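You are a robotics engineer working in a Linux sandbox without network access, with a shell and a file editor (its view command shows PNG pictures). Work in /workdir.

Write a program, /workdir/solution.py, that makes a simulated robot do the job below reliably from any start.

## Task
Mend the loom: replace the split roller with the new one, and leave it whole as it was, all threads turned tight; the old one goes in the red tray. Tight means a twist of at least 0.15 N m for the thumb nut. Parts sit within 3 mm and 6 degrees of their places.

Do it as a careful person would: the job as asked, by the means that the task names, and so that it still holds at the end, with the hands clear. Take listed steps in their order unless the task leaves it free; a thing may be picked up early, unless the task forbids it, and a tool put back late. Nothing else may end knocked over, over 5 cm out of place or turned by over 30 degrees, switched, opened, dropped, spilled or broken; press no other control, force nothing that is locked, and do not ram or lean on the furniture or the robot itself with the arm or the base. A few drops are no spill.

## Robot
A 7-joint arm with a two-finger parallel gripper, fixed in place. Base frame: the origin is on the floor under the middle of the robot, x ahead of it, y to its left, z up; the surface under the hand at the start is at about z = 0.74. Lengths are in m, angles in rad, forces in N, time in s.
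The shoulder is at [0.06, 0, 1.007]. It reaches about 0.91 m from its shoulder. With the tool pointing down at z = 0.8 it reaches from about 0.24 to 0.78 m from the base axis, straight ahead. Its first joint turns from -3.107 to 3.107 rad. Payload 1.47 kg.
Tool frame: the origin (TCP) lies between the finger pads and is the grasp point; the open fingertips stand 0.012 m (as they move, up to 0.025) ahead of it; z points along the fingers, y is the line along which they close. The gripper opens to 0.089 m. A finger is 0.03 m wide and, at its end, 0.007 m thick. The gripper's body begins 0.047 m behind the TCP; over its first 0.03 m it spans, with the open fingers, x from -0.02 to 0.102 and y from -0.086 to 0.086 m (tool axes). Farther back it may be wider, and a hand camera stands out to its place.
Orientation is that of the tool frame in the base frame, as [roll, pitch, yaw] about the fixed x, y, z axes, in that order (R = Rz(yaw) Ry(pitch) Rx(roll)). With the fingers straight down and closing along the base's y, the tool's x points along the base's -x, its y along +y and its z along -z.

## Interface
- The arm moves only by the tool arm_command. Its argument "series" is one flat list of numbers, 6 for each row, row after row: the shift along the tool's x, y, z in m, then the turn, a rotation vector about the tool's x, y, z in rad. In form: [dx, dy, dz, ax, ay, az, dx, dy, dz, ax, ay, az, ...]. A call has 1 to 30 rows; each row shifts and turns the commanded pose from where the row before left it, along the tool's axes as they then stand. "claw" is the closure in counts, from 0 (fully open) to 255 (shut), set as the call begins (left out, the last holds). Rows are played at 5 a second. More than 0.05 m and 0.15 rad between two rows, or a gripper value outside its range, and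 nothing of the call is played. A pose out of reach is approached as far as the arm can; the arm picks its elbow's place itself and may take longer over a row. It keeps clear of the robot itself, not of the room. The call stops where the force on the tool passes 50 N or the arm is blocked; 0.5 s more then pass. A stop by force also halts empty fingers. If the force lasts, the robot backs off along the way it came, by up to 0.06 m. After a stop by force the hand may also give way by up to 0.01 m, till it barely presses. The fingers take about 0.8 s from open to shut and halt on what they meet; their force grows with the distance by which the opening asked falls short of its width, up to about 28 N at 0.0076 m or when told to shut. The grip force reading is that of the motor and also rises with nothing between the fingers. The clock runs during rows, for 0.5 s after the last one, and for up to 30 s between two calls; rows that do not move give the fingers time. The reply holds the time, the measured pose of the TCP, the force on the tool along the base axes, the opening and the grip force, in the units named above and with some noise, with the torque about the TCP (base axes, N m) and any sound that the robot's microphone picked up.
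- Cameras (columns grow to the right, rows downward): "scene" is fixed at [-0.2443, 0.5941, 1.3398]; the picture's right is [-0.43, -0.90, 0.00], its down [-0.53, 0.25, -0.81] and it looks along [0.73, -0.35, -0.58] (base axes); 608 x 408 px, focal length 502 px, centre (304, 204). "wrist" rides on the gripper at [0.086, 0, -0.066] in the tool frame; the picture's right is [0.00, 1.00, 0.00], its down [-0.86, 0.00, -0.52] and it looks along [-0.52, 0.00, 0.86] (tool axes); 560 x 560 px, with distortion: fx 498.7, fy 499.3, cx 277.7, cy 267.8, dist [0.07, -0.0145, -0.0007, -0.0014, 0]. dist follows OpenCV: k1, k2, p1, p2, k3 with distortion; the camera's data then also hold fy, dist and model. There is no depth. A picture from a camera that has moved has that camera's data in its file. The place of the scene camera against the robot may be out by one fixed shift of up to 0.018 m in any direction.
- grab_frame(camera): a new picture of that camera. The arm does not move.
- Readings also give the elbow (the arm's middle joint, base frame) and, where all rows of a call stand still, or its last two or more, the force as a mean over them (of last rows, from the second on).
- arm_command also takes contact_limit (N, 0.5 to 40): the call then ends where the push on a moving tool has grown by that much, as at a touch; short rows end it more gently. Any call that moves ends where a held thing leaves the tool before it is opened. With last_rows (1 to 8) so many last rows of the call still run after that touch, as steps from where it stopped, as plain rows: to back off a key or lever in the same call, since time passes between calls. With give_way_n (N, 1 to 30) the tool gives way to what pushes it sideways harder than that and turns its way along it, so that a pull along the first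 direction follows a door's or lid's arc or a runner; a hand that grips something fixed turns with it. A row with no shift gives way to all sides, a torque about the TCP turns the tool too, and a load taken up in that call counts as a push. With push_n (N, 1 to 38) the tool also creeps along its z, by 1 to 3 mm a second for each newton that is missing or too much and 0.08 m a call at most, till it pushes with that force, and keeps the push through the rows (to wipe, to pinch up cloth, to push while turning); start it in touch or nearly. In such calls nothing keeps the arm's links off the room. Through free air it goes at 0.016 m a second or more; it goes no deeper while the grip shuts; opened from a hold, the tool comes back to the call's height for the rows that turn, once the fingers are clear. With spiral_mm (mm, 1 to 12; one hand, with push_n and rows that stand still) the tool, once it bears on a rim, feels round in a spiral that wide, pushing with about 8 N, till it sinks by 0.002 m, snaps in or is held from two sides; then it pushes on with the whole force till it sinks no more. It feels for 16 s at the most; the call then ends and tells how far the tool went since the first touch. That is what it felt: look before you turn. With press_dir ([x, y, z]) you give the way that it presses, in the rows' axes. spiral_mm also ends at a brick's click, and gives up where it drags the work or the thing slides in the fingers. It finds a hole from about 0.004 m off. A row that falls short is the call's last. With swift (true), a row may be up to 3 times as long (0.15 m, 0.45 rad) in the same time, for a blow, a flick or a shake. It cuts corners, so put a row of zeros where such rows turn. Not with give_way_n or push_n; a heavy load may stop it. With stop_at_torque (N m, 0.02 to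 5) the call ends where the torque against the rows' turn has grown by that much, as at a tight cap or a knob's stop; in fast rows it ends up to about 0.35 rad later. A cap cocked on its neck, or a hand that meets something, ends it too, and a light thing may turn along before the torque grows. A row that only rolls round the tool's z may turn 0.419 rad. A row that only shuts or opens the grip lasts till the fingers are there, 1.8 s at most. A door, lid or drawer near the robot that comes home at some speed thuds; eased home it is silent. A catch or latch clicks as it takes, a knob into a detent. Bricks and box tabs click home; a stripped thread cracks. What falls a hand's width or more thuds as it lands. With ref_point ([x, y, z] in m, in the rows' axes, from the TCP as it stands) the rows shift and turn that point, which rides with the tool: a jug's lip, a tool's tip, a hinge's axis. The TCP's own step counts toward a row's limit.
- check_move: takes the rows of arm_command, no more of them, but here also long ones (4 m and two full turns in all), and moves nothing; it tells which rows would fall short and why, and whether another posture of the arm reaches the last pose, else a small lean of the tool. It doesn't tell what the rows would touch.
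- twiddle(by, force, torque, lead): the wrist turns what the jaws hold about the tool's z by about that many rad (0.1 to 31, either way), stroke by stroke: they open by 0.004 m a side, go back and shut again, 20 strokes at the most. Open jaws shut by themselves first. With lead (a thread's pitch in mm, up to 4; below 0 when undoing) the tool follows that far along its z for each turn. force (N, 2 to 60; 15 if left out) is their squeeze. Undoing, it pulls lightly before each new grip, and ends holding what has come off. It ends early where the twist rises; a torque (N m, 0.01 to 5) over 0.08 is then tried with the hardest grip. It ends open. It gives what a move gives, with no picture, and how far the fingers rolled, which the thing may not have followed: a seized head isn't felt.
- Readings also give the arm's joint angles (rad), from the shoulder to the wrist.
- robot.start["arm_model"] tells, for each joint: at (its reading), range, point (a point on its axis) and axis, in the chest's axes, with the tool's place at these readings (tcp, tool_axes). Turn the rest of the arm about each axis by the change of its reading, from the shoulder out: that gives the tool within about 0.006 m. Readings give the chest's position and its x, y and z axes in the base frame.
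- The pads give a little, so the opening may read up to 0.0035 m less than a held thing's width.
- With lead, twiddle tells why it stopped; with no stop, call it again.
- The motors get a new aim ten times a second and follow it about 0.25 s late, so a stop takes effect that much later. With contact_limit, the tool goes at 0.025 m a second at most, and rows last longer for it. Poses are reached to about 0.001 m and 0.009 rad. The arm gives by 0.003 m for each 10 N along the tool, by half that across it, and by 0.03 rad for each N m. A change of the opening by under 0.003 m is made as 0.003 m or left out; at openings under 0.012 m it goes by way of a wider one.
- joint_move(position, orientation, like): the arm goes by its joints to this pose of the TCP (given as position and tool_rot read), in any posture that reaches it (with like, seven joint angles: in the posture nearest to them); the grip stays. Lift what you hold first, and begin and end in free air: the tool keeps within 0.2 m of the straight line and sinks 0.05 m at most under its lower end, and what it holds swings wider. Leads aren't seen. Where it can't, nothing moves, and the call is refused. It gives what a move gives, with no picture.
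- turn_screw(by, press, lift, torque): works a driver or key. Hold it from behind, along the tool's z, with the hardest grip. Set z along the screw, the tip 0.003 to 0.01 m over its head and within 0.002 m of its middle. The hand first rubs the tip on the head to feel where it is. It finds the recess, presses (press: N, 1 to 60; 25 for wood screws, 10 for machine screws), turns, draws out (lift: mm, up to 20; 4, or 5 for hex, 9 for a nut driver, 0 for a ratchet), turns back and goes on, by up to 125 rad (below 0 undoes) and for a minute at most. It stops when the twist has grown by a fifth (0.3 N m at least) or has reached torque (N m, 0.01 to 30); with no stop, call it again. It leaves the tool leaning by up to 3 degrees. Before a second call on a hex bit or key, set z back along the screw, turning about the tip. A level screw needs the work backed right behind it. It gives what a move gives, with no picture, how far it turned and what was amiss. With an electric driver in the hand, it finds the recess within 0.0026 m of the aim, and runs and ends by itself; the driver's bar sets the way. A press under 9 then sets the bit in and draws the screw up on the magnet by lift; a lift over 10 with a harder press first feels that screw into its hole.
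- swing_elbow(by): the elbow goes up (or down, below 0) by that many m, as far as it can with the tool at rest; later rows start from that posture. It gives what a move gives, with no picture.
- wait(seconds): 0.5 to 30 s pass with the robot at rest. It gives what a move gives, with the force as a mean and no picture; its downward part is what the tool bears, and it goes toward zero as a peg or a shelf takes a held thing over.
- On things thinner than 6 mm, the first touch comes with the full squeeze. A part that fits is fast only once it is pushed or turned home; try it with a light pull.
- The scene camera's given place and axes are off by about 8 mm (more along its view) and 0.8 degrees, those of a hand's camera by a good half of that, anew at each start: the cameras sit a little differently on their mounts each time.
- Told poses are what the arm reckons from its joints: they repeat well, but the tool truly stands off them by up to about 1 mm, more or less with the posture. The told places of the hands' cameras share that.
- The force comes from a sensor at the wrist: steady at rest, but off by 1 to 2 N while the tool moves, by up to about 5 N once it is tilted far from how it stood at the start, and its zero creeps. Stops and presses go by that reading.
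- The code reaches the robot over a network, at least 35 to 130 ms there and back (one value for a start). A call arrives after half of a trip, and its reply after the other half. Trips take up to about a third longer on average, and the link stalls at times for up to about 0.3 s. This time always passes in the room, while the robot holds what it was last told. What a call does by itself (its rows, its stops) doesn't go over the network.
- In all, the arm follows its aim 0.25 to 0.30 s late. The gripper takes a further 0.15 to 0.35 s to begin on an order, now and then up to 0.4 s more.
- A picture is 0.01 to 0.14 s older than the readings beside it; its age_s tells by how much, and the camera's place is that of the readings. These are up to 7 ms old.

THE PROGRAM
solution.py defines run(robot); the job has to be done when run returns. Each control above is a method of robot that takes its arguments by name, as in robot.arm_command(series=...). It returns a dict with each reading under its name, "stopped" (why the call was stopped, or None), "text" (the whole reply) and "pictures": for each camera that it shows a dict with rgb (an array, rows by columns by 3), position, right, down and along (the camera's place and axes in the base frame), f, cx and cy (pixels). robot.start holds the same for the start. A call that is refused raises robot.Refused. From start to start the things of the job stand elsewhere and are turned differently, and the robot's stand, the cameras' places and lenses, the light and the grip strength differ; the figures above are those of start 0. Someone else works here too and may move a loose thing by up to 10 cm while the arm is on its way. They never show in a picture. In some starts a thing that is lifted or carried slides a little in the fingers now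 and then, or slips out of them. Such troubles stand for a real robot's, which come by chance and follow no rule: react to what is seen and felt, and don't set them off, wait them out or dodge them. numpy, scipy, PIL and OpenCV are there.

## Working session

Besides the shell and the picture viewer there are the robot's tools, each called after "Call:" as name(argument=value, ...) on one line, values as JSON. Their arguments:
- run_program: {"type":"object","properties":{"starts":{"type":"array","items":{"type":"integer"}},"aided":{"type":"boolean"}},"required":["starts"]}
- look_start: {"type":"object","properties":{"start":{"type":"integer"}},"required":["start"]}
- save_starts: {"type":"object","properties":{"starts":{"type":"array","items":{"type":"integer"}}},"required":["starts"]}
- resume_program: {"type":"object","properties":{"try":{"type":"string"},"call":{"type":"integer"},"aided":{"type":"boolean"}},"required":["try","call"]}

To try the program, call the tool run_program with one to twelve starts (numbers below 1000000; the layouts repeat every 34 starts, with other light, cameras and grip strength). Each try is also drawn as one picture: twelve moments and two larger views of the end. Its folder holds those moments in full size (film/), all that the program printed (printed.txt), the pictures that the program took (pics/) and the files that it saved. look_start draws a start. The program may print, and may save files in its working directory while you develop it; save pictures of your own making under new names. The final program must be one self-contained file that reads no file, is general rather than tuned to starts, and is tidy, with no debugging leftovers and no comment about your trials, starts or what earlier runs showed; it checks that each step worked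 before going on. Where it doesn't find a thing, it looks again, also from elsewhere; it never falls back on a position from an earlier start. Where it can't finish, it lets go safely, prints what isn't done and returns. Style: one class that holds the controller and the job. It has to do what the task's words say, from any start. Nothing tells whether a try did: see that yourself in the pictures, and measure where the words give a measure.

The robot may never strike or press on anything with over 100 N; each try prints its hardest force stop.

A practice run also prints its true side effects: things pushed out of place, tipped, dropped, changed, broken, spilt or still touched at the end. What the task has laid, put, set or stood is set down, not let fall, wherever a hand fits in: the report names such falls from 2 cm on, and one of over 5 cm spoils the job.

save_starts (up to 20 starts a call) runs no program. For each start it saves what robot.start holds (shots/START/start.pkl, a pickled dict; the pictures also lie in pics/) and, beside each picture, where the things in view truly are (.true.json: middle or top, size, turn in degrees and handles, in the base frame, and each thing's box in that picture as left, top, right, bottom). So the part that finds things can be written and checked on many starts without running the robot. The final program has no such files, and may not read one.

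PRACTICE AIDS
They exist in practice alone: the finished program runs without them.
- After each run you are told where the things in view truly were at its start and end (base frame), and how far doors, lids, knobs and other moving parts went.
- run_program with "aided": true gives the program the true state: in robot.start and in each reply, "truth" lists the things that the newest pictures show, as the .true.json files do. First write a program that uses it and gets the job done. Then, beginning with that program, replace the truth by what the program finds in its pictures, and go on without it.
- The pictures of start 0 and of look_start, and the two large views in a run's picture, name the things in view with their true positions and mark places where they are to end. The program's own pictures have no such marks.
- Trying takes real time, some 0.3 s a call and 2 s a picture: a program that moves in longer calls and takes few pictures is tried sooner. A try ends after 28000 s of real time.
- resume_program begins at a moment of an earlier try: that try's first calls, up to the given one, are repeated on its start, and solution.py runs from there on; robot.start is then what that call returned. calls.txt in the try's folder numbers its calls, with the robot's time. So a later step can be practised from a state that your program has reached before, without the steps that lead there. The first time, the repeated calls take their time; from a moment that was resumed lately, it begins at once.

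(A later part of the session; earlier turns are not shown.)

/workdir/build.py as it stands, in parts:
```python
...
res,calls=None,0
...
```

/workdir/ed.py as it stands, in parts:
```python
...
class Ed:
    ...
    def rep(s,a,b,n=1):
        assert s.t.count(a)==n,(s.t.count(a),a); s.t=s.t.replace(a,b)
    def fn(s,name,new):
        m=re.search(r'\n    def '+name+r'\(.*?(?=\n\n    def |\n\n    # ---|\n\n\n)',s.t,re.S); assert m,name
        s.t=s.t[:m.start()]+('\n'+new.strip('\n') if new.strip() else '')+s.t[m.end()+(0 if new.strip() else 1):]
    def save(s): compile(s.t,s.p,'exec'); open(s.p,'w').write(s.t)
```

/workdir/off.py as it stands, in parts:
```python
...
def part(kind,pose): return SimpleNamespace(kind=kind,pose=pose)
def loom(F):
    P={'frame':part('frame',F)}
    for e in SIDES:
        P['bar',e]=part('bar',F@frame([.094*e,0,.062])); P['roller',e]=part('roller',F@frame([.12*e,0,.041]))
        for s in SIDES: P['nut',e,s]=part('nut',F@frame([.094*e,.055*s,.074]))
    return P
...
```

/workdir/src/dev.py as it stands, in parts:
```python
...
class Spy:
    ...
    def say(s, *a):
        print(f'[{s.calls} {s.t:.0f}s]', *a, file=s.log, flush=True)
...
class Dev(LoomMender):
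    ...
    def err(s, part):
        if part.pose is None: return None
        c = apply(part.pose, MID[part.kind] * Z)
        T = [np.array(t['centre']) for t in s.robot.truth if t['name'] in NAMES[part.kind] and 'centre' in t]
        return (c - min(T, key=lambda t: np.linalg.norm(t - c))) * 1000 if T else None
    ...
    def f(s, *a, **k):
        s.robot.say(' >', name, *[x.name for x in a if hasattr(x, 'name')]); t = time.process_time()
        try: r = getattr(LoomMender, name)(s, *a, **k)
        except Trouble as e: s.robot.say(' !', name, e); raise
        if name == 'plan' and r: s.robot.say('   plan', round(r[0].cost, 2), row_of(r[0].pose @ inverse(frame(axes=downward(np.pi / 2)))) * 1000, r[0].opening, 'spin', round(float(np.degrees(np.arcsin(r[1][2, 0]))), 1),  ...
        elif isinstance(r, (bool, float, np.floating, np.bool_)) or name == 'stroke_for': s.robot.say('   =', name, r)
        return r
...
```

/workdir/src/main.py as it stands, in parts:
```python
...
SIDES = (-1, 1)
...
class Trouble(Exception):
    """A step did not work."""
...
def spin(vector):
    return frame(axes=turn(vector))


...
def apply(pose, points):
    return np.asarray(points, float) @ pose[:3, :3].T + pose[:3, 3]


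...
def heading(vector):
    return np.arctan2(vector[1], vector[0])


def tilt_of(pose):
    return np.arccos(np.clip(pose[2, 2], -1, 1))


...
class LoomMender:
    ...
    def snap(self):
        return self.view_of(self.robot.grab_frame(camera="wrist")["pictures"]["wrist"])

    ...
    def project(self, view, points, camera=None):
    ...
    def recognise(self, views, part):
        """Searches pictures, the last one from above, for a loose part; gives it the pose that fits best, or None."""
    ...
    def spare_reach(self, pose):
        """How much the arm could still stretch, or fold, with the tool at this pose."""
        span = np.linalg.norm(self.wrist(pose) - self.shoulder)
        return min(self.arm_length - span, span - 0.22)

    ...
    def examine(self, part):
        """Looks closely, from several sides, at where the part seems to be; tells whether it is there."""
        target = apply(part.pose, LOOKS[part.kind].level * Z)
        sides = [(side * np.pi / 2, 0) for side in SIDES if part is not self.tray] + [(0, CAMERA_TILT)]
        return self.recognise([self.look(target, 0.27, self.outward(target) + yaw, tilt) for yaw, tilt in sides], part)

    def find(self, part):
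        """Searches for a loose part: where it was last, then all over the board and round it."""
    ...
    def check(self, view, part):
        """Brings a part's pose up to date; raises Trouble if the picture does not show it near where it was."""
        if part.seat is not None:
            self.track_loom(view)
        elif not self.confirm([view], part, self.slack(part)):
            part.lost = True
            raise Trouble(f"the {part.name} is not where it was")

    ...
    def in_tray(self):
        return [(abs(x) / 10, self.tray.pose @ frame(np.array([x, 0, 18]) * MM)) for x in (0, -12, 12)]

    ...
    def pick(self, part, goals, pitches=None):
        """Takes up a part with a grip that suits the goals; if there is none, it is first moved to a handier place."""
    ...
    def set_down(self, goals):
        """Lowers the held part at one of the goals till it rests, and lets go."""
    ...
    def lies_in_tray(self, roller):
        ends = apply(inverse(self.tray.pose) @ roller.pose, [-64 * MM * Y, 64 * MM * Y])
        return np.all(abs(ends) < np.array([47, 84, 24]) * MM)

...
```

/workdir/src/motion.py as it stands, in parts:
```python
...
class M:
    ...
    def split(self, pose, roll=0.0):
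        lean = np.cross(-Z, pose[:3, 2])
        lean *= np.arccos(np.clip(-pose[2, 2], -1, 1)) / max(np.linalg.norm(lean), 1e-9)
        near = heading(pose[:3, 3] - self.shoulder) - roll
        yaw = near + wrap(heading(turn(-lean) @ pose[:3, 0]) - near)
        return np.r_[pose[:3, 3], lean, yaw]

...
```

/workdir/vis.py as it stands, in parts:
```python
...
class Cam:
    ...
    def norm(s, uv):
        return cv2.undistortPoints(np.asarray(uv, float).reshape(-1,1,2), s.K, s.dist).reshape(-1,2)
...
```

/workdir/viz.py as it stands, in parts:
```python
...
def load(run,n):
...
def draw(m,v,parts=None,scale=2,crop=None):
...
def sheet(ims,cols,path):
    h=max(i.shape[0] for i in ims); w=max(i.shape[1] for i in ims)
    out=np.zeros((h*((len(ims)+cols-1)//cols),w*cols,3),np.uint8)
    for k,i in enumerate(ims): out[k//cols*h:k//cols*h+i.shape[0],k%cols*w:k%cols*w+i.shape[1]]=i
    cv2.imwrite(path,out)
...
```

```bash
cd /workdir && sed -n 860,1300p src/main.py
```

```text
            ends = [(height, first * DEGREE), (HANDLING["nut"].level if change < 60 else 14 * MM, last * DEGREE)]
            depth, shift = max((min((level - 1.5 * MM + shift * np.sin(pitch) - 15 * MM * abs(np.sin(pitch))) / np.cos(pitch)
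                                    for level, pitch in ends), shift) for shift in np.array([0, -3, 3, -6, 6]) * MM * bool(change))
            axes = downward(yaw * DEGREE) @ turn(first * DEGREE * Y)
            pose = head @ frame(axes @ [shift, 0, depth - finger_reach(HANDLING["nut"].width)], axes)
            if depth > 0:
                grips.append(Grip(max(abs(first), abs(last)) / 15 + (play < 16), pose, HANDLING["nut"].width + play * MM))
        return grips

    def plan(self, part, goals, grips):
        """The grip that best suits both where the part is and one of the goals, with the pose to take it in, or None."""
        best = np.inf, None
        for grip in sorted(grips, key=lambda grip: grip.cost):
            here, pose = self.easiest(part, grip, [(grip.cost, part.pose)], best[0])
            if pose is not None:
                cost, goal = self.easiest(part, grip, [(here + cost, goal) for cost, goal in goals], best[0])
                if goal is not None:
                    best = cost, (grip, pose)
        return best[1]

    def parking(self, part):
        """Free places on the felt along the board's near edge, and for the bar on the loom's base; the nearer the cheaper."""
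        points, rest = filling(SHAPES[part.kind], (5, 5, 2)), HANDLING[part.kind].rest
        spots = [(self.board.pose @ frame((x, -0.1, rest), turn(np.pi / 2 * Z)), self.board) for x in np.arange(-0.26, 0.27, 0.02)]
        if part.kind == "bar":
            spots.append((lifted(self.loom.pose, LOOM_BASE), self.loom))
        return [(np.linalg.norm((pose - part.pose)[:2, 3]) / 0.05, pose) for pose, ground in spots
                if self.room(apply(pose, points), self.others(part, self.board, ground)) > 25 * MM]

    def tipped_parking(self, nut, tilt):
        """The free places for a nut that is to lie at that tilt (degrees), pointing any way."""
        if not tilt:
            return self.parking(nut)
        tipped = spin(-tilt * DEGREE * X) @ frame(-HANDLING["nut"].level * Z)
        rim = filling([post(9, (6.5, 15.5))], (2, 2, 2)) @ turn(np.pi / 4 * Z)
        tipped = lifted(tipped, -apply(tipped, rim)[:, 2].min())
        return [(cost, pose @ spin(yaw * DEGREE * Z) @ tipped) for cost, pose in self.parking(nut) for yaw in range(0, 360, 30)]

    def in_tray(self):
        return [(abs(x) / 10, self.tray.pose @ frame(np.array([x, 0, 18]) * MM)) for x in (0, -12, 12)]

    # ---------------------------------------------------------------- handling

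    def approach(self, part, grip, goal):
        """Hovers with open fingers over the place where the part is to be gripped, and checks that it is there."""
        self.grip = grip
        self.travel(goal @ frame(-HOVER * Z), claw=self.claw(grip.opening))
        self.check(self.snap(), part)

    def reach_in(self, part, goal):
        self.move(goal @ frame(-25 * MM * Z))
        self.feel(goal, 3 * MM)
        if np.linalg.norm(self.tool()[:3, 3] - goal[:3, 3]) > 3.5 * MM:
            part.lost = part.seat is None
            raise Trouble(f"the fingers met something on their way to the {part.name}")

    def close_on(self, part):
        self.play([STILL], claw=255)
        tipped = part.kind == "nut" and tilt_of(part.pose) > 0.5
        if not -(11 if tipped else 3) * MM < self.reading["grip_width"] - HANDLING[part.kind].width < 3 * MM:
            part.lost = part.seat is None
            raise Trouble(f"the fingers did not close on the {part.name}")

    def hold(self, part):
        """Notes that the part now rides in the fingers, which have centred it between them."""
        seen = row_of(self.grip.pose @ inverse(self.tool()) @ part.pose)
        self.in_hand = inverse(self.grip.pose) @ pose_of(seen * [0, 1, 1, 1, 0, 0])
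        self.held, part.seat = part, None
        if part.kind == "nut":
            self.first_seen = self.seen_in_hand(self.snap())

    def take(self, part, chosen):
        """Grips a part as planned and lifts it clear."""
        if not chosen:
            part.lost = part.seat is None
            raise Trouble(f"there is no way to grip the {part.name}")
        grip, planned = chosen
        twin = inverse(part.pose) @ planned
        self.approach(part, grip, planned @ grip.pose)
        pose = part.pose @ twin
        self.reach_in(part, pose @ grip.pose)
        self.close_on(part)
        entry = HANDLING[part.kind].entry * (part.seat is not None)
        part.pose = pose
        self.hold(part)
        if self.feel(lifted(self.aim, entry + 8 * MM), 4 * MM, limit=5):
            raise Trouble(f"the {part.name} does not come up")

    def pick(self, part, goals, pitches=None):
        """Takes up a part with a grip that suits the goals; if there is none, it is first moved to a handier place."""
        chosen = self.plan(part, goals, self.grips(part.kind, pitches))
        if not chosen:
            self.take(part, self.plan(part, self.parking(part), self.grips(part.kind)))
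            self.set_down(self.parking(part))
            chosen = self.plan(part, goals, self.grips(part.kind, pitches))
        self.take(part, chosen)

    def seen_in_hand(self, view):
        """The held part's pose in the tool's frame, as the picture shows it; of a nut, only how high it sits."""
        part = self.held
        part.pose = view.tool @ self.in_hand
        slack = [0.5 * MM, 0, 5 * MM, 0, 0, 0] if part.kind == "nut" else [0.5 * MM, 5 * MM, 5 * MM, 0.2, 0, 0.005]
        self.fit([view], [part], slack, shift=40)
        return inverse(view.tool) @ part.pose

    def check_grip(self, view):
        """Measures anew how the held part sits in the fingers; a nut, which they mostly hide, must not have slid."""
        part, seen = self.held, self.seen_in_hand(view)
        if part.kind != "nut":
            self.in_hand = seen
        if (self.reading["grip_width"] < HANDLING[part.kind].width - 3 * MM
                or part.kind == "nut" and np.linalg.norm((seen - self.first_seen)[:3, 3]) > 1.3 * MM):
            raise Trouble(f"the {part.name} has slid in the fingers")

    def easiest_goal(self, goals):
        goal = self.easiest(self.held, self.grip._replace(pose=inverse(self.in_hand)), goals)[1]
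        if goal is None:
            raise Trouble(f"the {self.held.name} cannot be put in place as it is held")
        return goal

    def carry(self, goal, height):
        """Carries the held part to that height over the goal and takes a picture."""
        self.travel(lifted(goal, height) @ inverse(self.in_hand))
        return self.snap()

    def let_go(self):
        self.held = None
        self.play([STILL], claw=self.claw(self.grip.opening))
        self.move(self.aim @ frame(-45 * MM * Z), self.aim @ frame(-45 * MM * Z))

    def set_down(self, goals):
        """Lowers the held part at one of the goals till it rests, and lets go."""
        part, goal = self.held, self.easiest_goal(goals)
        view = self.carry(goal, 30 * MM)
        if part.kind != "nut":
            self.in_hand = self.seen_in_hand(view)
        above = goal @ inverse(self.in_hand)
        rests = self.feel(lifted(above, 6 * MM), 3 * MM) or self.feel(lifted(above, -12 * MM), 1.2 * MM)
        if not rests or self.tool()[2, 3] > above[2, 3] + 15 * MM:
            raise Trouble(f"the {part.name} did not come to rest where it should")
        self.let_go()
        part.pose = goal
        part.lost = tilt_of(goal) > 0.7 or not self.confirm([self.snap()], part, self.slack(part), shift=22)

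    def insert(self, goal):
        """Lowers the held part into its place in the loom, and checks by its depth that it has gone in."""
        part, entry = self.held, HANDLING[self.held.kind].entry
        seat, view = inverse(self.loom.pose) @ goal, self.carry(goal, entry + 12 * MM)
        for attempt in range(3):
            self.check_grip(view)
            self.track_loom(view)
            goal = self.loom.pose @ seat @ inverse(self.in_hand)
            self.move(lifted(goal, entry + 5 * MM))
            touched = self.feel(lifted(goal, -6 * MM), 0.7 * MM if part.kind == "nut" else 1.3 * MM)
            tolerance = min(entry / 2, 3 * MM)
            if attempt and self.tool()[2, 3] > goal[2, 3] + tolerance:
                self.play([STILL] * 10, push_n=5, spiral_mm=4, press_dir=(-self.aim[2, :3]).tolist())
                self.aim = self.tool()
            if touched and self.tool()[2, 3] < goal[2, 3] + tolerance:
                return
            self.move(lifted(goal, entry + 12 * MM), lifted(goal, entry + 12 * MM), stride=10 * MM)
            view = self.snap()
        raise Trouble(f"the {part.name} does not go into its place")

    # ---------------------------------------------------------------- turning nuts

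    def nut_pose(self, place, roll):
        """The pose of an upright nut in which the gripping hand's camera stands at roll from straight outward."""
        return frame(place, turn((self.outward(place) + roll - np.pi / 2) * Z))

    def stroke_for(self, nut):
        """The hand's pitch (degrees) and the sweep (rad) with which the nut can be turned on its stud."""
        place = apply(self.loom.pose, nut.home[:3, 3] + 20 * MM * Z)
        for pitch, sweep in STROKES:
            grip = self.grip_of("nut", pitch, 0, offset=6 * bool(pitch))
            if all(self.spare_reach(self.nut_pose(place, side * sweep * DEGREE / 2) @ grip.pose) > 10 * MM for side in SIDES):
                return pitch, sweep * DEGREE
        raise Trouble("a thumb nut is out of reach")

    def nut_grip(self, nut, pitch):
        """A grip on a nut on its stud that keeps the fingertips well above the spring."""
        depth = 2 + (nut.seat[2, 3] - nut.home[2, 3]) / MM + 9 * np.sin(pitch * DEGREE)
        return self.grip_of("nut", pitch, min(depth, HANDLING["nut"].depths[0]), offset=6 * bool(pitch), play=12)

    def roll(self, nut):
        return self.coordinates(self.tool(), self.reading["joint angles"][6])[6] - self.outward(nut.pose[:3, 3])

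    def screw_rows(self, angle, rise, pace=0.41):
        """Rows that turn the hand about the axis of the nut that it grips, anticlockwise from above."""
        leans = abs(self.grip.pose[2, 2]) < 0.9999
        count = int(abs(angle) / (min(pace, 0.14) if leans else pace)) + 1
        screw = frame(rise / count * Z, turn(angle / count * Z))
        return [row_of(inverse(self.grip.pose) @ screw @ self.grip.pose)] * count

    def twist(self, nut, angle, pace=0.41, **options):
        """Turns the gripped nut along its thread; returns how far it got."""
        before = self.roll(nut)
        self.play(self.screw_rows(angle, LEAD * angle / FULL_TURN, pace), **options)
        turned = self.roll(nut) - before
        if nut.seat is not None:
            nut.seat = lifted(nut.seat, LEAD * turned / FULL_TURN)
            nut.seat[2, 3] = np.clip(nut.seat[2, 3], nut.home[2, 3], nut.home[2, 3] + THREAD_TURNS * LEAD)
            nut.pose = self.loom.pose @ nut.seat
        return turned

    def grip_nut(self, nut, pitch, roll):
        """Comes to a nut on its stud and grips it, with the hand at that roll."""
        grip = self.nut_grip(nut, pitch)
        self.approach(nut, grip, self.nut_pose(nut.pose[:3, 3], roll) @ grip.pose)
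        self.reach_in(nut, self.nut_pose(nut.pose[:3, 3], roll) @ grip.pose)
        self.no_torque = self.reading["ft_torque"][2]
        self.close_on(nut)

    def regrip(self, nut, pitch, roll):
        """Lets go of the nut, turns the hand above it to that roll, sees where it now is and grips it again."""
        self.play([STILL], claw=self.claw(self.nut_grip(nut, pitch).opening))
        rise = np.r_[15 * MM * self.aim[2, :3], 0, 0, 0]
        self.play([rise] + self.screw_rows(roll - self.roll(nut), 0) + [STILL])
        self.track_loom(self.snap())
        self.grip = self.nut_grip(nut, pitch)
        self.move(self.nut_pose(nut.pose[:3, 3], roll) @ self.grip.pose, stride=6 * MM)
        self.no_torque = self.reading["ft_torque"][2]
        self.close_on(nut)

    def held_by_thread(self):
        """Pulls lightly on the gripped nut; if it does not come, the hand goes back down."""
        before = self.aim
        if self.feel(lifted(before, 5 * MM), 0.6 * MM):
            self.play(self.rows_through([before]))
            return True
        return False

    def unscrew(self, nut):
        """Turns a nut till it comes off its stud, and holds it."""
        pitch, sweep = self.stroke_for(nut)
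        self.grip_nut(nut, pitch, -sweep / 2)
        for _ in range(int((THREAD_TURNS + 4) * FULL_TURN / sweep)):
            if self.twist(nut, sweep) < sweep / 2:
                raise Trouble("the thumb nut does not turn")
            if nut.seat[2, 3] - nut.home[2, 3] > (THREAD_TURNS - 0.1) * LEAD and not self.held_by_thread():
                self.held, self.in_hand, nut.seat = nut, inverse(self.grip.pose), None
                self.move(lifted(self.aim, 8 * MM))
                return
            self.regrip(nut, pitch, -sweep / 2)
        raise Trouble("the thumb nut does not come off")

    def start_thread(self, nut, pitch, sweep):
        """Sets the held nut on its stud and turns it till the thread holds it."""
        seat = lifted(nut.home, THREAD_TURNS * LEAD)
        for _ in range(3):
            self.insert(self.nut_pose(apply(self.loom.pose, seat[:3, 3]), sweep / 2))
            turned = self.twist(nut, -sweep, stop_at_torque=0.15)
            if self.held_by_thread():
                self.held, nut.seat = None, lifted(seat, LEAD * turned / FULL_TURN)
                nut.pose = self.loom.pose @ nut.seat
                return
            self.move(lifted(self.aim, 8 * MM))
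        raise Trouble("the thumb nut's thread does not take")

    def nip(self, nut):
        """Turns on in small steps for as long as the nut resists; tells whether it has taken the full twist."""
        twists = []
        while len(twists) < 3 or (twists[-1] > 0.06 and len(twists) < 10):
            self.twist(nut, -0.045)
            twists.append(self.reading["ft_torque"][2] - self.no_torque)
            if twists[-1] > TIGHT + 0.03 or (len(twists) > 1 and min(twists[-2:]) > TIGHT):
                return True
        return np.median(twists[-4:]) > 0.8 * TIGHT

    def tighten(self, nut, pitch, sweep):
        """Runs the gripped nut down, briskly while it is far from its seat, and nips it up."""
        for _ in range(80):
            left = self.roll(nut) + sweep / 2
            if left < 0.15:
                self.regrip(nut, pitch, sweep / 2)
                left = sweep
            to_seat = (nut.seat[2, 3] - nut.home[2, 3]) / LEAD * FULL_TURN - 1.5
            if to_seat > 0.5:
                self.twist(nut, -min(left, to_seat), stop_at_torque=0.12)
            else:
                self.twist(nut, -left, pace=0.1, stop_at_torque=0.12)
            if self.reading["stopped"] and self.nip(nut):
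                return
        raise Trouble("the thumb nut does not get tight")

    # ---------------------------------------------------------------- the job

    def lay_aside(self, part):
        """Lays a part that has fallen on something, or tipped over, upright in a free place."""
        for _ in range(8):
            if part.lost:
                self.find(part)
            places = self.parking(part)
            height = part.pose[2, 3] - HANDLING[part.kind].rest
            if tilt_of(part.pose) < 0.02 and min(abs(height - level) for level in self.grounds(part)) < 2 * MM:
                return
            if part.kind == "nut" and tilt_of(part.pose) > 0.5:
                tilt, _, target = self.rest_of(part)
                for target in (target, tilt):
                    places = self.tipped_parking(part, target)
                    chosen = self.plan(part, places, self.tipping_grips(part, tilt - target))
                    if chosen:
                        break
            else:
                chosen = self.plan(part, places, self.grips(part.kind))
            self.take(part, chosen)
            self.set_down(places)
        raise Trouble(f"the {part.name} does not stay upright")

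    def grounds(self, part):
        return [self.felt(), self.felt() - BOARD_THICKNESS] + [self.felt() + LOOM_BASE] * (part.kind == "bar")

    def take_off(self, part):
        """Takes a nut or the bar off the loom and lays it aside."""
        if part.seat is not None:
            if part.kind == "nut":
                self.unscrew(part)
            else:
                self.pick(part, self.parking(part))
            self.set_down(self.parking(part))
        self.lay_aside(part)

    def scrap(self, roller):
        """Lays a roller in the tray, unless it lies there."""
        if not self.examine(self.tray):
            self.find(self.tray)
        if not self.lies_in_tray(roller):
            self.pick(roller, self.in_tray())
            self.set_down(self.in_tray())
            if not self.examine(self.tray):
                self.find(self.tray)
        self.check(self.snap(), roller)
        if not self.lies_in_tray(roller):
            raise Trouble(f"the {roller.name} is not in the tray")

    def lies_in_tray(self, roller):
        ends = apply(inverse(self.tray.pose) @ roller.pose, [-64 * MM * Y, 64 * MM * Y])
        return np.all(abs(ends) < np.array([47, 84, 24]) * MM)

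    def put_in(self, part):
        """Puts the roller or the bar in its place in the loom."""
        if part.seat is None:
            self.pick(part, [(0, self.loom.pose @ part.home)])
            self.insert(self.easiest_goal([(0, self.loom.pose @ part.home)]))
            self.let_go()
            part.lost, view = True, self.snap()
            part.pose = self.loom.pose @ part.home
            self.track_loom(view)
            if not self.sits(view, part, part.home):
                raise Trouble(f"the {part.name} does not sit right")
            part.seat, part.lost = part.home, False

    def fasten(self, nut):
        """Puts a nut on its stud, unless it is there, and turns it tight."""
        pitch, sweep = self.stroke_for(nut)
        if nut.seat is None:
            self.lay_aside(nut)
            self.pick(nut, [(0, self.loom.pose @ nut.home)], [pitch])
            self.start_thread(nut, pitch, sweep)
            self.regrip(nut, pitch, sweep / 2)
        else:
            self.grip_nut(nut, pitch, min(sweep / 2, 1.0))
        self.tighten(nut, pitch, sweep)
        self.let_go()
        view = self.snap()
        self.track_loom(view)
        if not self.sits(view, nut, nut.home):
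            self.take_off(nut)
            raise Trouble("the thumb nut jammed before it was down on the bar")
        nut.seat = nut.home

    def inspect(self):
        """Looks once more at the tray and the mended end, which leaves the hand high above them."""
        self.scrap(self.old)
        view = self.look(self.bars[self.end].pose[:3, 3], 0.27, tilt=0.2)
        self.track_loom(view)
        wrong = [part.name for part in (self.new, self.bars[self.end], *(self.nuts[self.end, side] for side in SIDES))
                 if not self.sits(view, part, part.home)]
        if wrong:
            raise Trouble("not seen in place: " + ", ".join(wrong))

    def stand_clear(self):
        """Sets down what the hand holds, opens it and lifts it clear."""
        self.aim = self.tool()
        if self.held:
            self.move(lifted(self.aim, 10 * MM))
            tilt = self.rest_of(self.held)[0] if self.held.kind == "nut" else 0
            self.set_down(self.tipped_parking(self.held, tilt))
        elif self.grip and self.aim[2, 3] < self.raised(self.aim)[2, 3]:
            self.let_go()
        self.move(self.raised(self.aim))

    def persist(self, action, *parts):
        """Does a step; after trouble it stands clear, finds what is lost and tries again."""
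        trouble = None
        for _ in range(ATTEMPTS):
            try:
                if trouble:
                    self.stand_clear()
                for part in self.parts:
                    if part.lost and action != self.survey:
                        self.relocate(part)
                return action(*parts)
            except Trouble as latest:
                trouble = latest
                print(f"Trying again: {trouble}.")
        raise trouble

    def mend(self):
        left = ["find the loom and its parts", "mend the loom"]
        try:
            self.persist(self.survey)
            bar, order = self.bars[self.end], sorted(SIDES, key=lambda side: self.spare_reach(self.nuts[self.end, side].pose @ spin(np.pi * X)), reverse=True)
            near, far = (self.nuts[self.end, side] for side in order)
            steps = [("take off the near thumb nut", self.take_off, near),
                     ("take off the far thumb nut", self.take_off, far),
                     ("take off the spring bar", self.take_off, bar),
                     ("lay the split roller in the tray", self.scrap, self.old),
                     ("put in the new roller", self.put_in, self.new),
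                     ("put back the spring bar", self.put_in, bar),
                     ("screw on the far thumb nut", self.fasten, far),
                     ("screw on the near thumb nut", self.fasten, near),
                     *(("tighten a thumb nut at the other end", self.fasten, self.nuts[-self.end, side]) for side in order),
                     ("check the result", self.inspect)]
            for number, (_, action, *parts) in enumerate(steps):
                left = [title for title, *_ in steps[number:]]
                self.persist(action, *parts)
            print("The loom is mended.")
        except (Trouble, self.robot.Refused) as trouble:
            print(f"Stopped: {trouble}. Not done: {'; '.join(left)}.")
            try:
                self.stand_clear()
            except (Trouble, self.robot.Refused) as trouble:
                print(f"The hand is not clear: {trouble}.")


def run(robot):
    LoomMender(robot).mend()
```

```bash
cd /workdir && cat src/dev.py build.py viz.py ed.py lg.sh drops.py; ls runs | tail -30
```

```text
# ------------------------------------------------------------------ development wrapper (not part of the final program)
import copy, pickle, time, traceback
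np.set_printoptions(suppress=True, precision=1, linewidth=220)
SKIP = ('time_s','position','tool_rot','wrist_force','ft_torque','grip_width','grasp_force','joint angles','elbow','chest position','chest axes',"joints allow a turn about the tool's z of",'mean force')
class Spy:
    def __init__(s, robot):
        s.robot, s.start, s.Refused, s.calls, s.n, s.truth, s.t = robot, robot.start, robot.Refused, CALLS0, 0, [], 0
        s.log = open('log.txt', 'w')
    def say(s, *a):
        print(f'[{s.calls} {s.t:.0f}s]', *a, file=s.log, flush=True)
    def arm_command(s, **k):
        r = s.robot.arm_command(**k); s.calls += 1; s.t = r['time_s']
        extra = [l[:60] for l in r['text'].split('\n') if l.split(':')[0] not in SKIP and l.strip()]
        o = {a: b for a, b in k.items() if a != 'series'}
        s.say('      .', len(k['series']) // 6, o or '', np.array(r['position']) * 1000, 'F', r.get('mean force', r['wrist_force']), 'T', r['ft_torque'][2], 'w', r['grip_width'], 'q7', r['joint angles'][6], extra or '')
        return r
    def grab_frame(s, **k):
        r = s.robot.grab_frame(**k); s.calls += 1; s.n += 1; s.truth = r.get('truth', [])
        return r
NAMES = {'frame': ['loom frame'], 'bar': ['spring bar'], 'nut': ['thumb nut'], 'roller': ['roller', 'split roller'], 'tray': ['red tray'], 'board': ['green project board']}
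MID = {'frame': .0415, 'bar': .009, 'nut': .008, 'roller': 0, 'tray': .011, 'board': -.004}
class Dev(LoomMender):
    def state(s):
        return {k: v for k, v in s.__dict__.items() if k != 'robot'}
    def err(s, part):
        if part.pose is None: return None
        c = apply(part.pose, MID[part.kind] * Z)
        T = [np.array(t['centre']) for t in s.robot.truth if t['name'] in NAMES[part.kind] and 'centre' in t]
        return (c - min(T, key=lambda t: np.linalg.norm(t - c))) * 1000 if T else None
    def snap(s):
        v = super().snap(); v.n = s.robot.n
        d = dict(lens={**v.lens, 'rgb': cv2.imencode('.jpg', v.lens['rgb'][..., ::-1], [cv2.IMWRITE_JPEG_QUALITY, 97])[1]}, opening=v.opening, truth=s.robot.truth,
                 parts=[vars(p) for p in s.parts], error=s.camera_error, mount=s.mount, in_hand=s.in_hand, held=[i for i, p in enumerate(s.parts) if p is s.held])
        pickle.dump(d, open(f'v{s.robot.n:03d}.pkl', 'wb')); s.robot.say('    snap', s.robot.n)
        return v
    def fit(s, views, parts, slack, *a, **k):
        b = parts[0].pose; r = super().fit(views, parts, slack, *a, **k)
        s.robot.say('    fit', [v.n for v in views], parts[0].kind, len(parts), round(float(r), 2), 'moved', row_of(inverse(b) @ parts[0].pose) * 1000, 'err', s.err(parts[0]))
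        return r
    def seen_in_hand(s, view):
        r = super().seen_in_hand(view)
        s.robot.say('    in hand vs aim', row_of(inverse(s.in_hand) @ r) * 1000, 'vs first', row_of(inverse(s.first_seen) @ r) * 1000 if s.held.kind == 'nut' and s.first_seen is not None else '')
        return r
def traced(name):
    def f(s, *a, **k):
        s.robot.say(' >', name, *[x.name for x in a if hasattr(x, 'name')]); t = time.process_time()
        try: r = getattr(LoomMender, name)(s, *a, **k)
        except Trouble as e: s.robot.say(' !', name, e); raise
        if name == 'plan' and r: s.robot.say('   plan', round(r[0].cost, 2), row_of(r[0].pose @ inverse(frame(axes=downward(np.pi / 2)))) * 1000, r[0].opening, 'spin', round(float(np.degrees(np.arcsin(r[1][2, 0]))), 1), 'cpu', round(time.process_time() - t, 1))
        elif isinstance(r, (bool, float, np.floating, np.bool_)) or name == 'stroke_for': s.robot.say('   =', name, r)
        return r
    setattr(Dev, name, f)
for n in 'survey find find_loom relocate plan pick set_down insert unscrew start_thread tighten held_by_thread sits colour_share has_ring darkness stand_clear stroke_for let_go nip'.split(): traced(n)
def persist(s, action, *parts):
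    s.count = getattr(s, 'count', 0) + 1
    if s.count < getattr(s, 'skip_to', 0): return
    pickle.dump((s.robot.calls, s.count, {k: v for k, v in s.state().items() if k not in ('grip', 'reading')}), open(f'state{s.count}.pkl', 'wb'))
    s.robot.say('STEP', s.count, action.__name__, *[p.name for p in parts])
    return LoomMender.persist(s, action, *parts)
Dev.persist = persist
def run(robot):
    d = Dev(Spy(robot))
    if RESUME:
        import base64
        _, count, st = pickle.loads(base64.b64decode(RESUME))
        st.pop('aim'); d.__dict__.update(st); d.count, d.skip_to, d.survey = 0, count, lambda: None
    try: d.mend()
    except Exception: print(traceback.format_exc()[-1500:])
    d.robot.say('END')
import sys,pickle,base64
s=open('src/main.py').read()
if len(sys.argv)>1 and sys.argv[1]=='final':
    open('solution.py','w').write(s); sys.exit()
res,calls=None,0
if len(sys.argv)>1:
    b=open(sys.argv[1],'rb').read(); calls=pickle.loads(b)[0]; res=base64.b64encode(b).decode(); print('resume at call',calls)
open('solution.py','w').write(s+f'\nRESUME={res!r}\nCALLS0={calls}\n'+open('src/dev.py').read())
import sys,pickle,importlib.util,cv2,numpy as np
from types import SimpleNamespace as NS
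spec=importlib.util.spec_from_file_location('main','src/main.py'); M=importlib.util.module_from_spec(spec); spec.loader.exec_module(M)
np.set_printoptions(suppress=True,precision=2,linewidth=200)
def load(run,n):
    d=pickle.load(open(f'runs/{run}/v{n:03d}.pkl','rb'))
    m=object.__new__(M.LoomMender); m.mount=d['mount']; m.camera_error=d['error']; m.parts=[NS(**p) for p in d['parts']]
    g=lambda k:next((p for p in m.parts if p.name==k),None)
    m.board,m.loom,m.tray,m.new,m.old=g('board'),g('loom'),g('tray'),g('new roller'),g('split roller')
    m.in_hand=d['in_hand']; m.held=m.parts[d['held'][0]] if d['held'] else None
    m.reading={'grip_width':d['opening']}
    lens=dict(d['lens']); lens['rgb']=cv2.imdecode(lens['rgb'],1)[...,::-1].copy()
    v=m.view_of(lens); v.truth=d['truth']; v.raw=lens['rgb']
    return m,v
def draw(m,v,parts=None,scale=2,crop=None):
    im=cv2.resize(v.raw[...,::-1].copy(),None,fx=scale,fy=scale,interpolation=cv2.INTER_CUBIC)
    parts=[p for p in (m.parts if parts is None else parts) if p.pose is not None]
    if parts:
        pts,ways=m.edges(v,parts)
        if len(pts):
            _,_,q=m.matches(v,pts,ways,1.2,0)
            for p,k in zip(m.project(v,pts),q):
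                cv2.circle(im,tuple(np.rint((p+.5)*scale-.5).astype(int)),1,(0,255,0) if k>.4 else (255,0,255),-1)
    if crop: im=im[crop[1]*scale:crop[3]*scale,crop[0]*scale:crop[2]*scale]
    return im
def sheet(ims,cols,path):
    h=max(i.shape[0] for i in ims); w=max(i.shape[1] for i in ims)
    out=np.zeros((h*((len(ims)+cols-1)//cols),w*cols,3),np.uint8)
    for k,i in enumerate(ims): out[k//cols*h:k//cols*h+i.shape[0],k%cols*w:k%cols*w+i.shape[1]]=i
    cv2.imwrite(path,out)
if __name__=='__main__':
    ims=[]
    for a in sys.argv[2:]:
        m,v=load(sys.argv[1],int(a)); ims.append(draw(m,v,scale=1))
    sheet(ims,min(3,len(ims)),'o.png')
import re
class Ed:
    def __init__(s,p='src/main.py'): s.p=p; s.t=open(p).read()
    def rep(s,a,b,n=1):
        assert s.t.count(a)==n,(s.t.count(a),a); s.t=s.t.replace(a,b)
    def fn(s,name,new):
        m=re.search(r'\n    def '+name+r'\(.*?(?=\n\n    def |\n\n    # ---|\n\n\n)',s.t,re.S); assert m,name
        s.t=s.t[:m.start()]+('\n'+new.strip('\n') if new.strip() else '')+s.t[m.end()+(0 if new.strip() else 1):]
    def save(s): compile(s.t,s.p,'exec'); open(s.p,'w').write(s.t)
#!/bin/bash
# lg.sh RUN FROM TO : log lines between two calls
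awk -F'[][ ]' -v a=$2 -v b=$3 '$2>=a && $2<=b' runs/$1/log.txt | grep -v "colour_share\|> sits\|> plan\|> stroke_for\|> has_ring\|> darkness\|> held_by\|> nip" | sed "s/stopped in row \([0-9]*\): \(.\{12\}\).*/STOP \1 \2/; s/contact_limit/cl/; s/stop_at_torque/sat/; s/  */ /g" | cut -c1-${4:-170}
import sys,re,glob,pickle
from viz import *
ims=[]
for run in sorted(sum([glob.glob('runs/'+a) for a in sys.argv[1:]],[])):
    L=open(run+'/log.txt').read().split('\n')
    for i,l in enumerate(L):
        if 'held thing left' in l or ('slipped' in l and ' ! ' in l and not any('held thing left' in x or 'slipped' in x for x in L[i-3:i])):
            if '] F' not in l: l=[x for x in L[:i] if '] F' in x][-1]
            name=next(re.search(r'the (.*) slipped',x)[1] for x in L[i:i+6] if 'slipped' in x)
            snaps=[int(x.split()[-1]) for x in L[i:] if ' snap ' in x]
            r=run.split('/')[1]; m,v=load(r,snaps[0]); part=[p for p in m.parts if p.lost and p.name==name][0]
            known=[p.pose[:3,3] for p in m.parts if p is not part and p.pose is not None and p.kind==part.kind]
            for n in snaps[:6]:
                m2,v=load(r,n)
                T=[t for t in v.truth if 'centre' in t and t['name'].split()[-1]==name.split()[-1] and all(np.linalg.norm(np.array(t['centre'])-k)>0.014 for k in known)]
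                if T: break
            t=T[0] if T else None
            print(r,l.split(']')[0],name,re.search(r'\. (\d+)',l)[1],re.findall(r'row \d+',l),'hand',(M.apply(M.inverse(m.loom.pose),np.array(re.search(r'\[([-\d. ]+)\] F',l)[1].split(),float)/1000)*1000).round(),'->',t and ((M.apply(M.inverse(m.loom.pose),t['centre'])*1000).round(),t['yaw']+45,t.get('tilt')))
            if t:
                c=m2.project(v,np.array(t['centre'])).astype(int).clip(110,450); ims.append(v.raw[c[1]-110:c[1]+110,c[0]-110:c[0]+110,::-1])
if ims: sheet(ims,6,'o.png')
009_start0
010_start0
011_start0
012_start11
012_start18
012_start25
012_start29
012_start30
012_start8
013_start1
013_start10
013_start17
013_start22
013_start25
013_start26
013_start59
013_start7
014_start0
015_start1
015_start10
015_start17
015_start18
015_start22
015_start25
015_start29
015_start30
015_start7
015_start8
016_start1
017_start29
```

```bash
cd /workdir && cp src/main.py src/main_v3.py && python - <<'E'
from ed import Ed
e=Ed()
e.rep('''        self.board = self.loom = self.tray = None
        self.held = self.in_hand = self.first_seen = self.grip = None
''','''        self.board = self.loom = self.tray = self.old = self.new = self.end = None
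        self.bars, self.nuts = {}, {}
        self.held = self.in_hand = self.first_seen = self.grip = None
        self.idle_torque = 0.0
''')
e.t=e.t.replace('self.no_torque','self.idle_torque')
e.rep('''        self.rollers = {end:''','''        rollers = {end:''')
e.rep('self.old = self.rollers[self.end]','self.old = rollers[self.end]')
e.rep('''    def darkness(self''','''    def refresh(self, part):
        """Makes sure of where a loose part is."""
        last = part.pose
        if not self.examine(part):
            part.pose = last
            self.find(part)

    def darkness(self''')
e.fn('scrap','''
    def scrap(self, roller):
        """Lays a roller in the tray, unless it lies there."""
        self.refresh(self.tray)
        if not self.lies_in_tray(roller):
            self.pick(roller, self.in_tray())
            self.set_down(self.in_tray())
            self.refresh(self.tray)
        self.check(self.snap(), roller)
        if not self.lies_in_tray(roller):
            raise Trouble(f"the {roller.name} is not in the tray")
        roller.lost = False
''')
e.rep('''            bar, order = self.bars[self.end], sorted(SIDES, key=lambda side: self.spare_reach(self.nuts[self.end, side].pose @ spin(np.pi * X)), reverse=True)
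''','''            bar = self.bars[self.end]
            order = sorted(SIDES, key=lambda side: np.linalg.norm((self.loom.pose @ self.nuts[self.end, side].home)[:2, 3]))
''')
e.save()
E
python - <<'E'
s=open('/workdir/src/dev.py').read()
s=s.replace("    setattr(Dev, name, f)","    f.__name__ = name; setattr(Dev, name, f)")
s=s.replace("'survey find find_loom relocate plan pick set_down insert unscrew start_thread tighten held_by_thread sits colour_share has_ring darkness stand_clear stroke_for let_go nip'","'survey find find_loom relocate plan pick take set_down insert unscrew start_thread tighten held_by_thread sits darkness stand_clear stroke_for let_go nip examine lay_aside'")
s=s.replace("d.count, d.skip_to, d.survey = 0, count, lambda: None","d.count, d.skip_to = 0, count")
s=s.replace("""        s.robot.say('    fit',""","""        if not getattr(s, 'quiet', 0): s.robot.say('    fit',""")
s=s.replace("def traced(name):","""    def recognise(s, views, part):
        s.quiet = 1; t = time.process_time(); r = super().recognise(views, part); s.quiet = 0
        s.robot.say('    recognise', [v.n for v in views], part.name, r and ('at', (part.pose[:3, 3] * 1000).round(1), 'tilt', round(float(np.degrees(tilt_of(part.pose))), 1), 'err', s.err(part)), 'cpu', round(time.process_time() - t, 1))
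        return r
def traced(name):""")
open('/workdir/src/dev.py','w').write(s)
E
cd /workdir; grep -n " ! \|STEP" runs/015_start7/log.txt | head -30; grep -n " ! \|STEP" runs/015_start22/log.txt | head -30; python drops.py 015_start7 015_start22
```

```text
74:[19 39s] STEP 1 take_off thumb nut
144:[79 162s]  ! set_down the thumb nut slipped out of the fingers
160:[84 167s] STEP 2 take_off thumb nut
241:[149 288s] STEP 3 take_off spring bar
269:[165 314s] STEP 4 scrap split roller
313:[184 348s] STEP 5 put_in new roller
365:[209 392s] STEP 6 put_in spring bar
403:[229 423s] STEP 7 fasten thumb nut
507:[305 548s] STEP 8 fasten thumb nut
540:[323 578s]  ! insert the thumb nut has slid in the fingers
541:[323 578s]  ! start_thread the thumb nut has slid in the fingers
592:[350 616s]  ! insert the loom is not where it was
593:[350 616s]  ! start_thread the loom is not where it was
647:[374 660s]  ! insert the thumb nut has slid in the fingers
648:[374 660s]  ! start_thread the thumb nut has slid in the fingers
690:[395 689s]  ! insert the thumb nut slipped out of the fingers
691:[395 689s]  ! start_thread the thumb nut slipped out of the fingers
716:[403 701s]  ! pick the thumb nut is not where it was
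744:[413 718s]  ! pick the thumb nut is not where it was
57:[15 30s] STEP 1 take_off thumb nut
126:[74 154s]  ! set_down the thumb nut slipped out of the fingers
142:[79 160s] STEP 2 take_off thumb nut
276:[197 408s] STEP 3 take_off spring bar
293:[208 427s]  ! set_down the spring bar slipped out of the fingers
317:[215 438s] STEP 4 scrap split roller
362:[238 476s] STEP 5 put_in new roller
409:[258 516s] STEP 6 put_in spring bar
448:[279 548s] STEP 7 fasten thumb nut
608:[411 799s] STEP 8 fasten thumb nut
619:[414 805s]  ! pick the thumb nut is not where it was
684:[446 849s]  ! pick the thumb nut is not where it was
712:[456 865s]  ! pick the thumb nut is not where it was
740:[466 883s]  ! pick the thumb nut is not where it was
768:[476 901s]  ! pick the thumb nut is not where it was
796:[486 919s]  ! pick the thumb nut is not where it was
015_start22 [74 154s thumb nut 24 ['row 13'] hand [ 133. -101.  134.] -> (array([123., -91.,  10.]), 134.0, 52)
015_start22 [208 427s spring bar 18 [] hand [ -38. -135.   56.] -> (array([ -37., -135.,    9.]), 90.0, 0)
015_start7 [79 162s thumb nut 29 ['row 21'] hand [ 130. -118.  133.] -> (array([ 124., -112.,    8.]), 104.0, 0)
015_start7 [395 689s thumb nut 30 ['row 5'] hand [ 137. -135.  133.] -> (array([ 145., -131.,   10.]), 193.0, 52)
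```

```bash
cd /workdir && ./lg.sh 015_start22 72 80 | cut -c1-150; ./lg.sh 015_start7 395 404 | cut -c1-150; cat > t5.py <<'E'
import sys,time
from viz import *
run=sys.argv[1]; ims=[]
for group in sys.argv[2:]:
    ns=[int(a) for a in group.split(',')]
    m,v=load(run,ns[-1]); vs=[load(run,n)[1] for n in ns]
    part=[p for p in m.parts if p.kind=='nut' and p.seat is None][-1] if not any(p.lost for p in m.parts) else [p for p in m.parts if p.lost][0]
    t=time.process_time(); ok=m.recognise(vs,part)
    T=[t_ for t_ in v.truth if t_['name']=='thumb nut' and t_.get('tilt')]
    print(ns,part.name,ok,ok and (M.apply(part.pose,.008*M.Z)*1000,np.degrees(M.tilt_of(part.pose)),np.degrees(M.heading(part.pose[:3,2]))),[(x['centre'],x['yaw'],x['tilt']) for x in T],round(time.process_time()-t,1))
    if ok:
        c=m.project(v,part.pose[:3,3]).astype(int).clip(50,510); ims.append(draw(m,v,[part],4,(c[0]-50,c[1]-50,c[0]+50,c[1]+50)))
if ims: sheet(ims,4,'o.png')
E
```

```text
[72 150s] . 9 {'cl': 3.0} [546.7 344.6 867.1] F [-0.1, 0.0, -0.7] T -0.01 w 0.0256 q7 -2.119 
[72 150s] = held_by_thread False
[73 150s] . 1 [546.3 344.2 874.8] F [-0.1, -0.1, -0.6] T -0.01 w 0.0256 q7 -2.117 
[73 150s] > set_down
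[74 154s] . 24 [541.2 284.7 885.7] F [-0.3, 0.1, 0.0] T -0.01 w 0.0 q7 -0.871 ['heard: thud', 'STOP 13 the held thi
[74 154s] ! set_down the thumb nut slipped out of the fingers
[74 154s] > stand_clear
[75 155s] . 1 [541.1 284.8 885.7] F [-0.26, 0.29, -0.17] T -0.01 w 0.0 q7 -0.871 
[75 155s] > relocate thumb nut
[76 158s] . 9 {'claw': 0} [547.6 346.1 957.6] F [-0.08, 0.09, -0.39] T -0.02 w 0.0888 q7 -0.108 
[77 158s] snap 9
[77 158s] fit [9] frame 8 0.58 moved [-0.4 0.2 0. 0. 0. -2.6] err [-0.1 1.6 0.5]
[77 158s] fit [9] nut 1 0.13 moved [ 0. 0.1 -0.1 -0.3 0. 0. ] err [ 4.4 46.3 77.9]
[77 158s] = sits False
[77 158s] > find thumb nut
[78 160s] . 6 {'claw': 0} [505.8 264.8 930.5] F [-0.25, 0.44, -0.84] T -0.07 w 0.0888 q7 0.082 
[79 160s] snap 10
[79 160s] fit [10] nut 1 0.41 moved [-0.5 0.3 -0. 0. 0. 0. ] err [ 2. 0.8 -2. ]
[79 160s] STEP 2 take_off thumb nut
[79 160s] > unscrew thumb nut
[79 160s] = stroke_for (6, 2.356194490192345)
[80 164s] . 14 {'claw': 152} [616.5 427.1 917.2] F [0.14, 0.03, -0.08] T -0.01 w 0.0356 q7 1.096 
[395 689s] . 30 [448.3 328.8 884.5] F [0.1, -0.3, -0.3] T 0.03 w 0.0 q7 0.981 ['STOP 5 the held thi
[395 689s] ! insert the thumb nut slipped out of the fingers
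[395 689s] ! start_thread the thumb nut slipped out of the fingers
[395 689s] > stand_clear
[396 690s] . 1 [448.5 328.8 884.3] F [0.08, -0.37, -0.22] T 0.03 w 0.0 q7 0.981 
[396 690s] > relocate thumb nut
[397 693s] . 11 {'claw': 0} [475.1 418.5 957.8] F [0.09, -0.11, -0.03] T 0.03 w 0.0888 q7 0.056 
[398 693s] snap 52
[398 693s] fit [52] frame 8 0.52 moved [-0.6 -0.3 -0. 0. 0. -0.8] err [-0.9 1. 0.4]
[398 693s] fit [52] nut 1 0.12 moved [-0.4 1.8 -0.5 -4.8 -0. 0. ] err [-78.2 -75.8 5.3]
[398 693s] = sits False
[398 693s] > find thumb nut
[399 696s] . 7 {'claw': 0} [416.7 303.1 931.4] F [0.08, -0.52, -0.06] T 0.05 w 0.0888 q7 -0.084 
[400 696s] snap 53
[400 696s] fit [53] nut 1 0.51 moved [ 0.1 0.5 -0. 0. 0. 0. ] err [ 0.9 2.7 -2.1]
[400 696s] = stroke_for (0, 4.1887902047863905)
[400 696s] > pick thumb nut
[400 696s] plan 0.0 [ 0. 0. 28.3 0. 0. 0. ] 0.041 spin 0.0 cpu 0.1
[401 700s] . 16 {'claw': 137} [457.6 330.3 840. ] F [0.2, -0.2, -0.1] T 0.03 w 0.0408 q7 1.29 
[402 701s] . 1 [457.5 330.1 840. ] F [0.06, -0.18, -0.14] T 0.03 w 0.0408 q7 1.29 
[403 701s] snap 54
[403 701s] fit [54] nut 1 0.35 moved [-0.3 0.5 0. 0. 0. 0. ] err [ 0.6 3.1 -2.1]
[403 701s] ! pick the thumb nut is not where it was
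[403 701s] > stand_clear
[403 701s] > let_go
[404 702s] . 1 {'claw': 137} [457.5 330.1 840. ] F [0.09, -0.17, -0.16] T 0.03 w 0.0408 q7 1.29 
```

```bash
cd /workdir && python t5.py 015_start22 10 && python t5.py 015_start7 53 54 55 56
```

```text
[10] thumb nut True (array([541.16, 301.57, 762.46]), np.float64(52.000000000000014), np.float64(-23.283536659210505)) [([0.542, 0.299, 0.762], 89.0, 52)] 1.5
[53] thumb nut True (array([455.9 , 328.01, 762.31]), np.float64(52.0), np.float64(43.41217194038012)) [([0.457, 0.327, 0.762], 148.0, 52)] 1.5
[54] thumb nut True (array([456.74, 328.16, 762.31]), np.float64(52.000000000000014), np.float64(44.405023882157955)) [([0.457, 0.327, 0.762], 148.0, 52)] 1.3
[55] thumb nut True (array([455.73, 328.26, 762.31]), np.float64(52.00000000000001), np.float64(36.54716766397629)) [([0.457, 0.327, 0.762], 148.0, 52)] 1.5
[56] thumb nut True (array([455.9 , 328.26, 762.28]), np.float64(52.000000000000014), np.float64(40.27868099826258)) [([0.457, 0.327, 0.762], 148.0, 52)] 1.5
```

View /workdir/o.png

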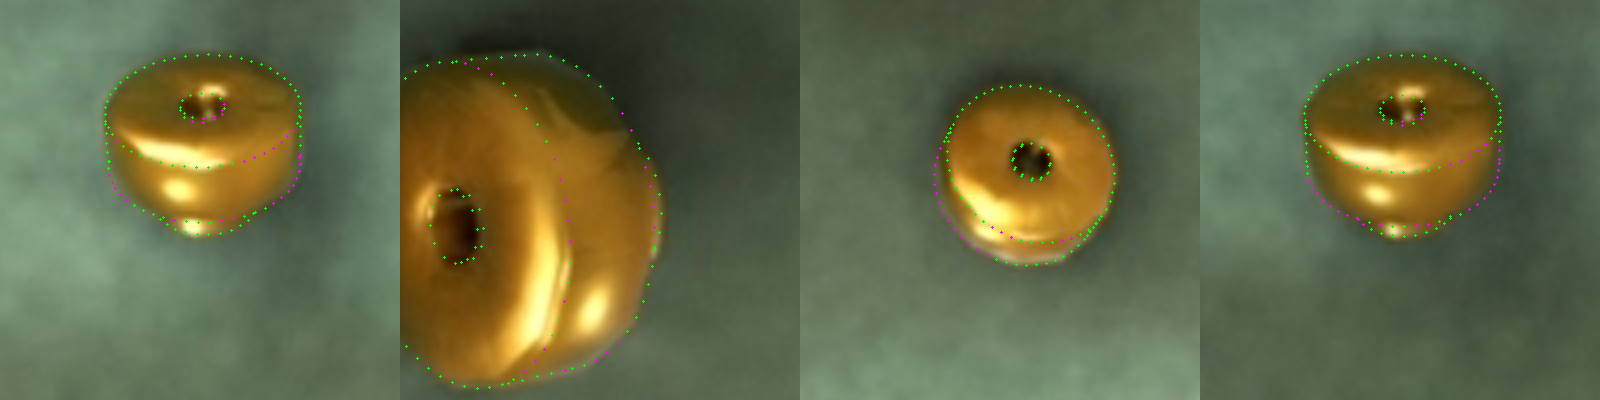

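```bash
cd /workdir && cat > mkres.py <<'E'
import sys,pickle,os
import numpy as np
calls,count,st=pickle.load(open(sys.argv[1],'rb'))
stop=None
exec(sys.argv[2] if len(sys.argv)>2 else '')
st['stop_after']=stop
pickle.dump((calls,count,st),open('res.pkl','wb'))
os.system('python build.py res.pkl')
E
python - <<'E'
s=open('/workdir/src/dev.py').read()
s=s.replace("    if s.count < getattr(s, 'skip_to', 0): return\n","    if s.count < getattr(s, 'skip_to', 0) or s.count > (getattr(s, 'stop_after', None) or 99): return\n")
open('/workdir/src/dev.py','w').write(s)
E
python mkres.py runs/015_start22/state2.pkl "
count=2; stop=2
for p in st['parts']:
    if p.kind=='nut' and p.seat is None: p.lost=True
"; head -3 runs/015_start22/calls.txt; sed -n 78,82p runs/015_start22/calls.txt | cut -c1-150
```

```text
resume at call 79
1 0.9 s arm_command
2 6.6 s arm_command
3 6.7 s grab_frame
78 159.7 s arm_command
79 159.8 s grab_frame
80 164.1 s arm_command
81 165.0 s arm_command
82 165.2 s grab_frame
```

Call:
resume_program(try="015_start22", call=79, aided=true)

```text
start 22: the program ran to its end; ended at 465 s after 138 calls; force stops 0; side effects: none; picture: runs/018_start22/film.png
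truly, at the start (base frame, m): roller middle [0.435, 0.534, 0.793], turned 45.0 degrees; spring bar middle [0.453, 0.515, 0.823], turned -45.0 degrees; roller middle [0.281, 0.657, 0.766], turned -79.0 degrees; spring bar middle [0.586, 0.383, 0.823], turned -45.0 degrees; thumb nut middle [0.414, 0.477, 0.834], turned -45.0 degrees; thumb nut middle [0.492, 0.554, 0.834], turned -45.0 degrees; thumb nut middle [0.547, 0.344, 0.834], turned -45.0 degrees; thumb nut middle [0.625, 0.421, 0.834], turned -45.0 degrees; split roller middle [0.604, 0.364, 0.793], turned 45.0 degrees; scrap tray top [0.714, 0.247, 0.756], turned -45.0 degrees
truly, at the end (base frame, m): roller middle [0.434, 0.535, 0.793], turned 45.0 degrees; spring bar middle [0.453, 0.516, 0.823], turned -45.0 degrees; roller middle [0.281, 0.657, 0.766], turned -79.0 degrees; spring bar middle [0.586, 0.383, 0.823], turned -45.0 degrees; thumb nut middle [0.414, 0.477, 0.834], turned -45.0 degrees; thumb nut middle [0.492, 0.555, 0.834], turned -45.0 degrees; thumb nut middle [0.542, 0.299, 0.762], turned 89.0 degrees; thumb nut middle [0.625, 0.422, 0.834], turned -45.0 degrees; split roller middle [0.604, 0.365, 0.793], turned 45.0 degrees; scrap tray top [0.714, 0.248, 0.756], turned -45.0 degrees; green project board middle [0.509, 0.41, 0.748], turned -45.0 degrees; loom frame middle [0.519, 0.449, 0.793], turned -45.0 degrees; red tray middle [0.714, 0.248, 0.763], turned -45.0 degrees; leaflet middle [0.822, 0.565, 0.873], turned -57.0 degrees
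Trying again: the thumb nut is not where it was.
Trying again: the thumb nut is not where it was.
Trying again: the thumb nut is not where it was.
Trying again: the thumb nut is not where it was.
Trying again: the thumb nut is not where it was.
Trying again: the thumb nut is not where it was.
Trying again: there is no way to grip the thumb nut.
Trying again: there is no way to grip the thumb nut.
Trying again: there is no way to grip the thumb nut.
Trying again: the thumb nut is not where it was.
Stopped: the thumb nut is not where it was. Not done: take off the near thumb nut; take off the far thumb nut; take off the spring bar; lay the split roller in the tray; put in the new roller; put back the spring bar; screw on the far thumb nut; screw on the near thumb nut; tighten a thumb nut at the other end; tighten a thumb nut at the other end; check the result.
```

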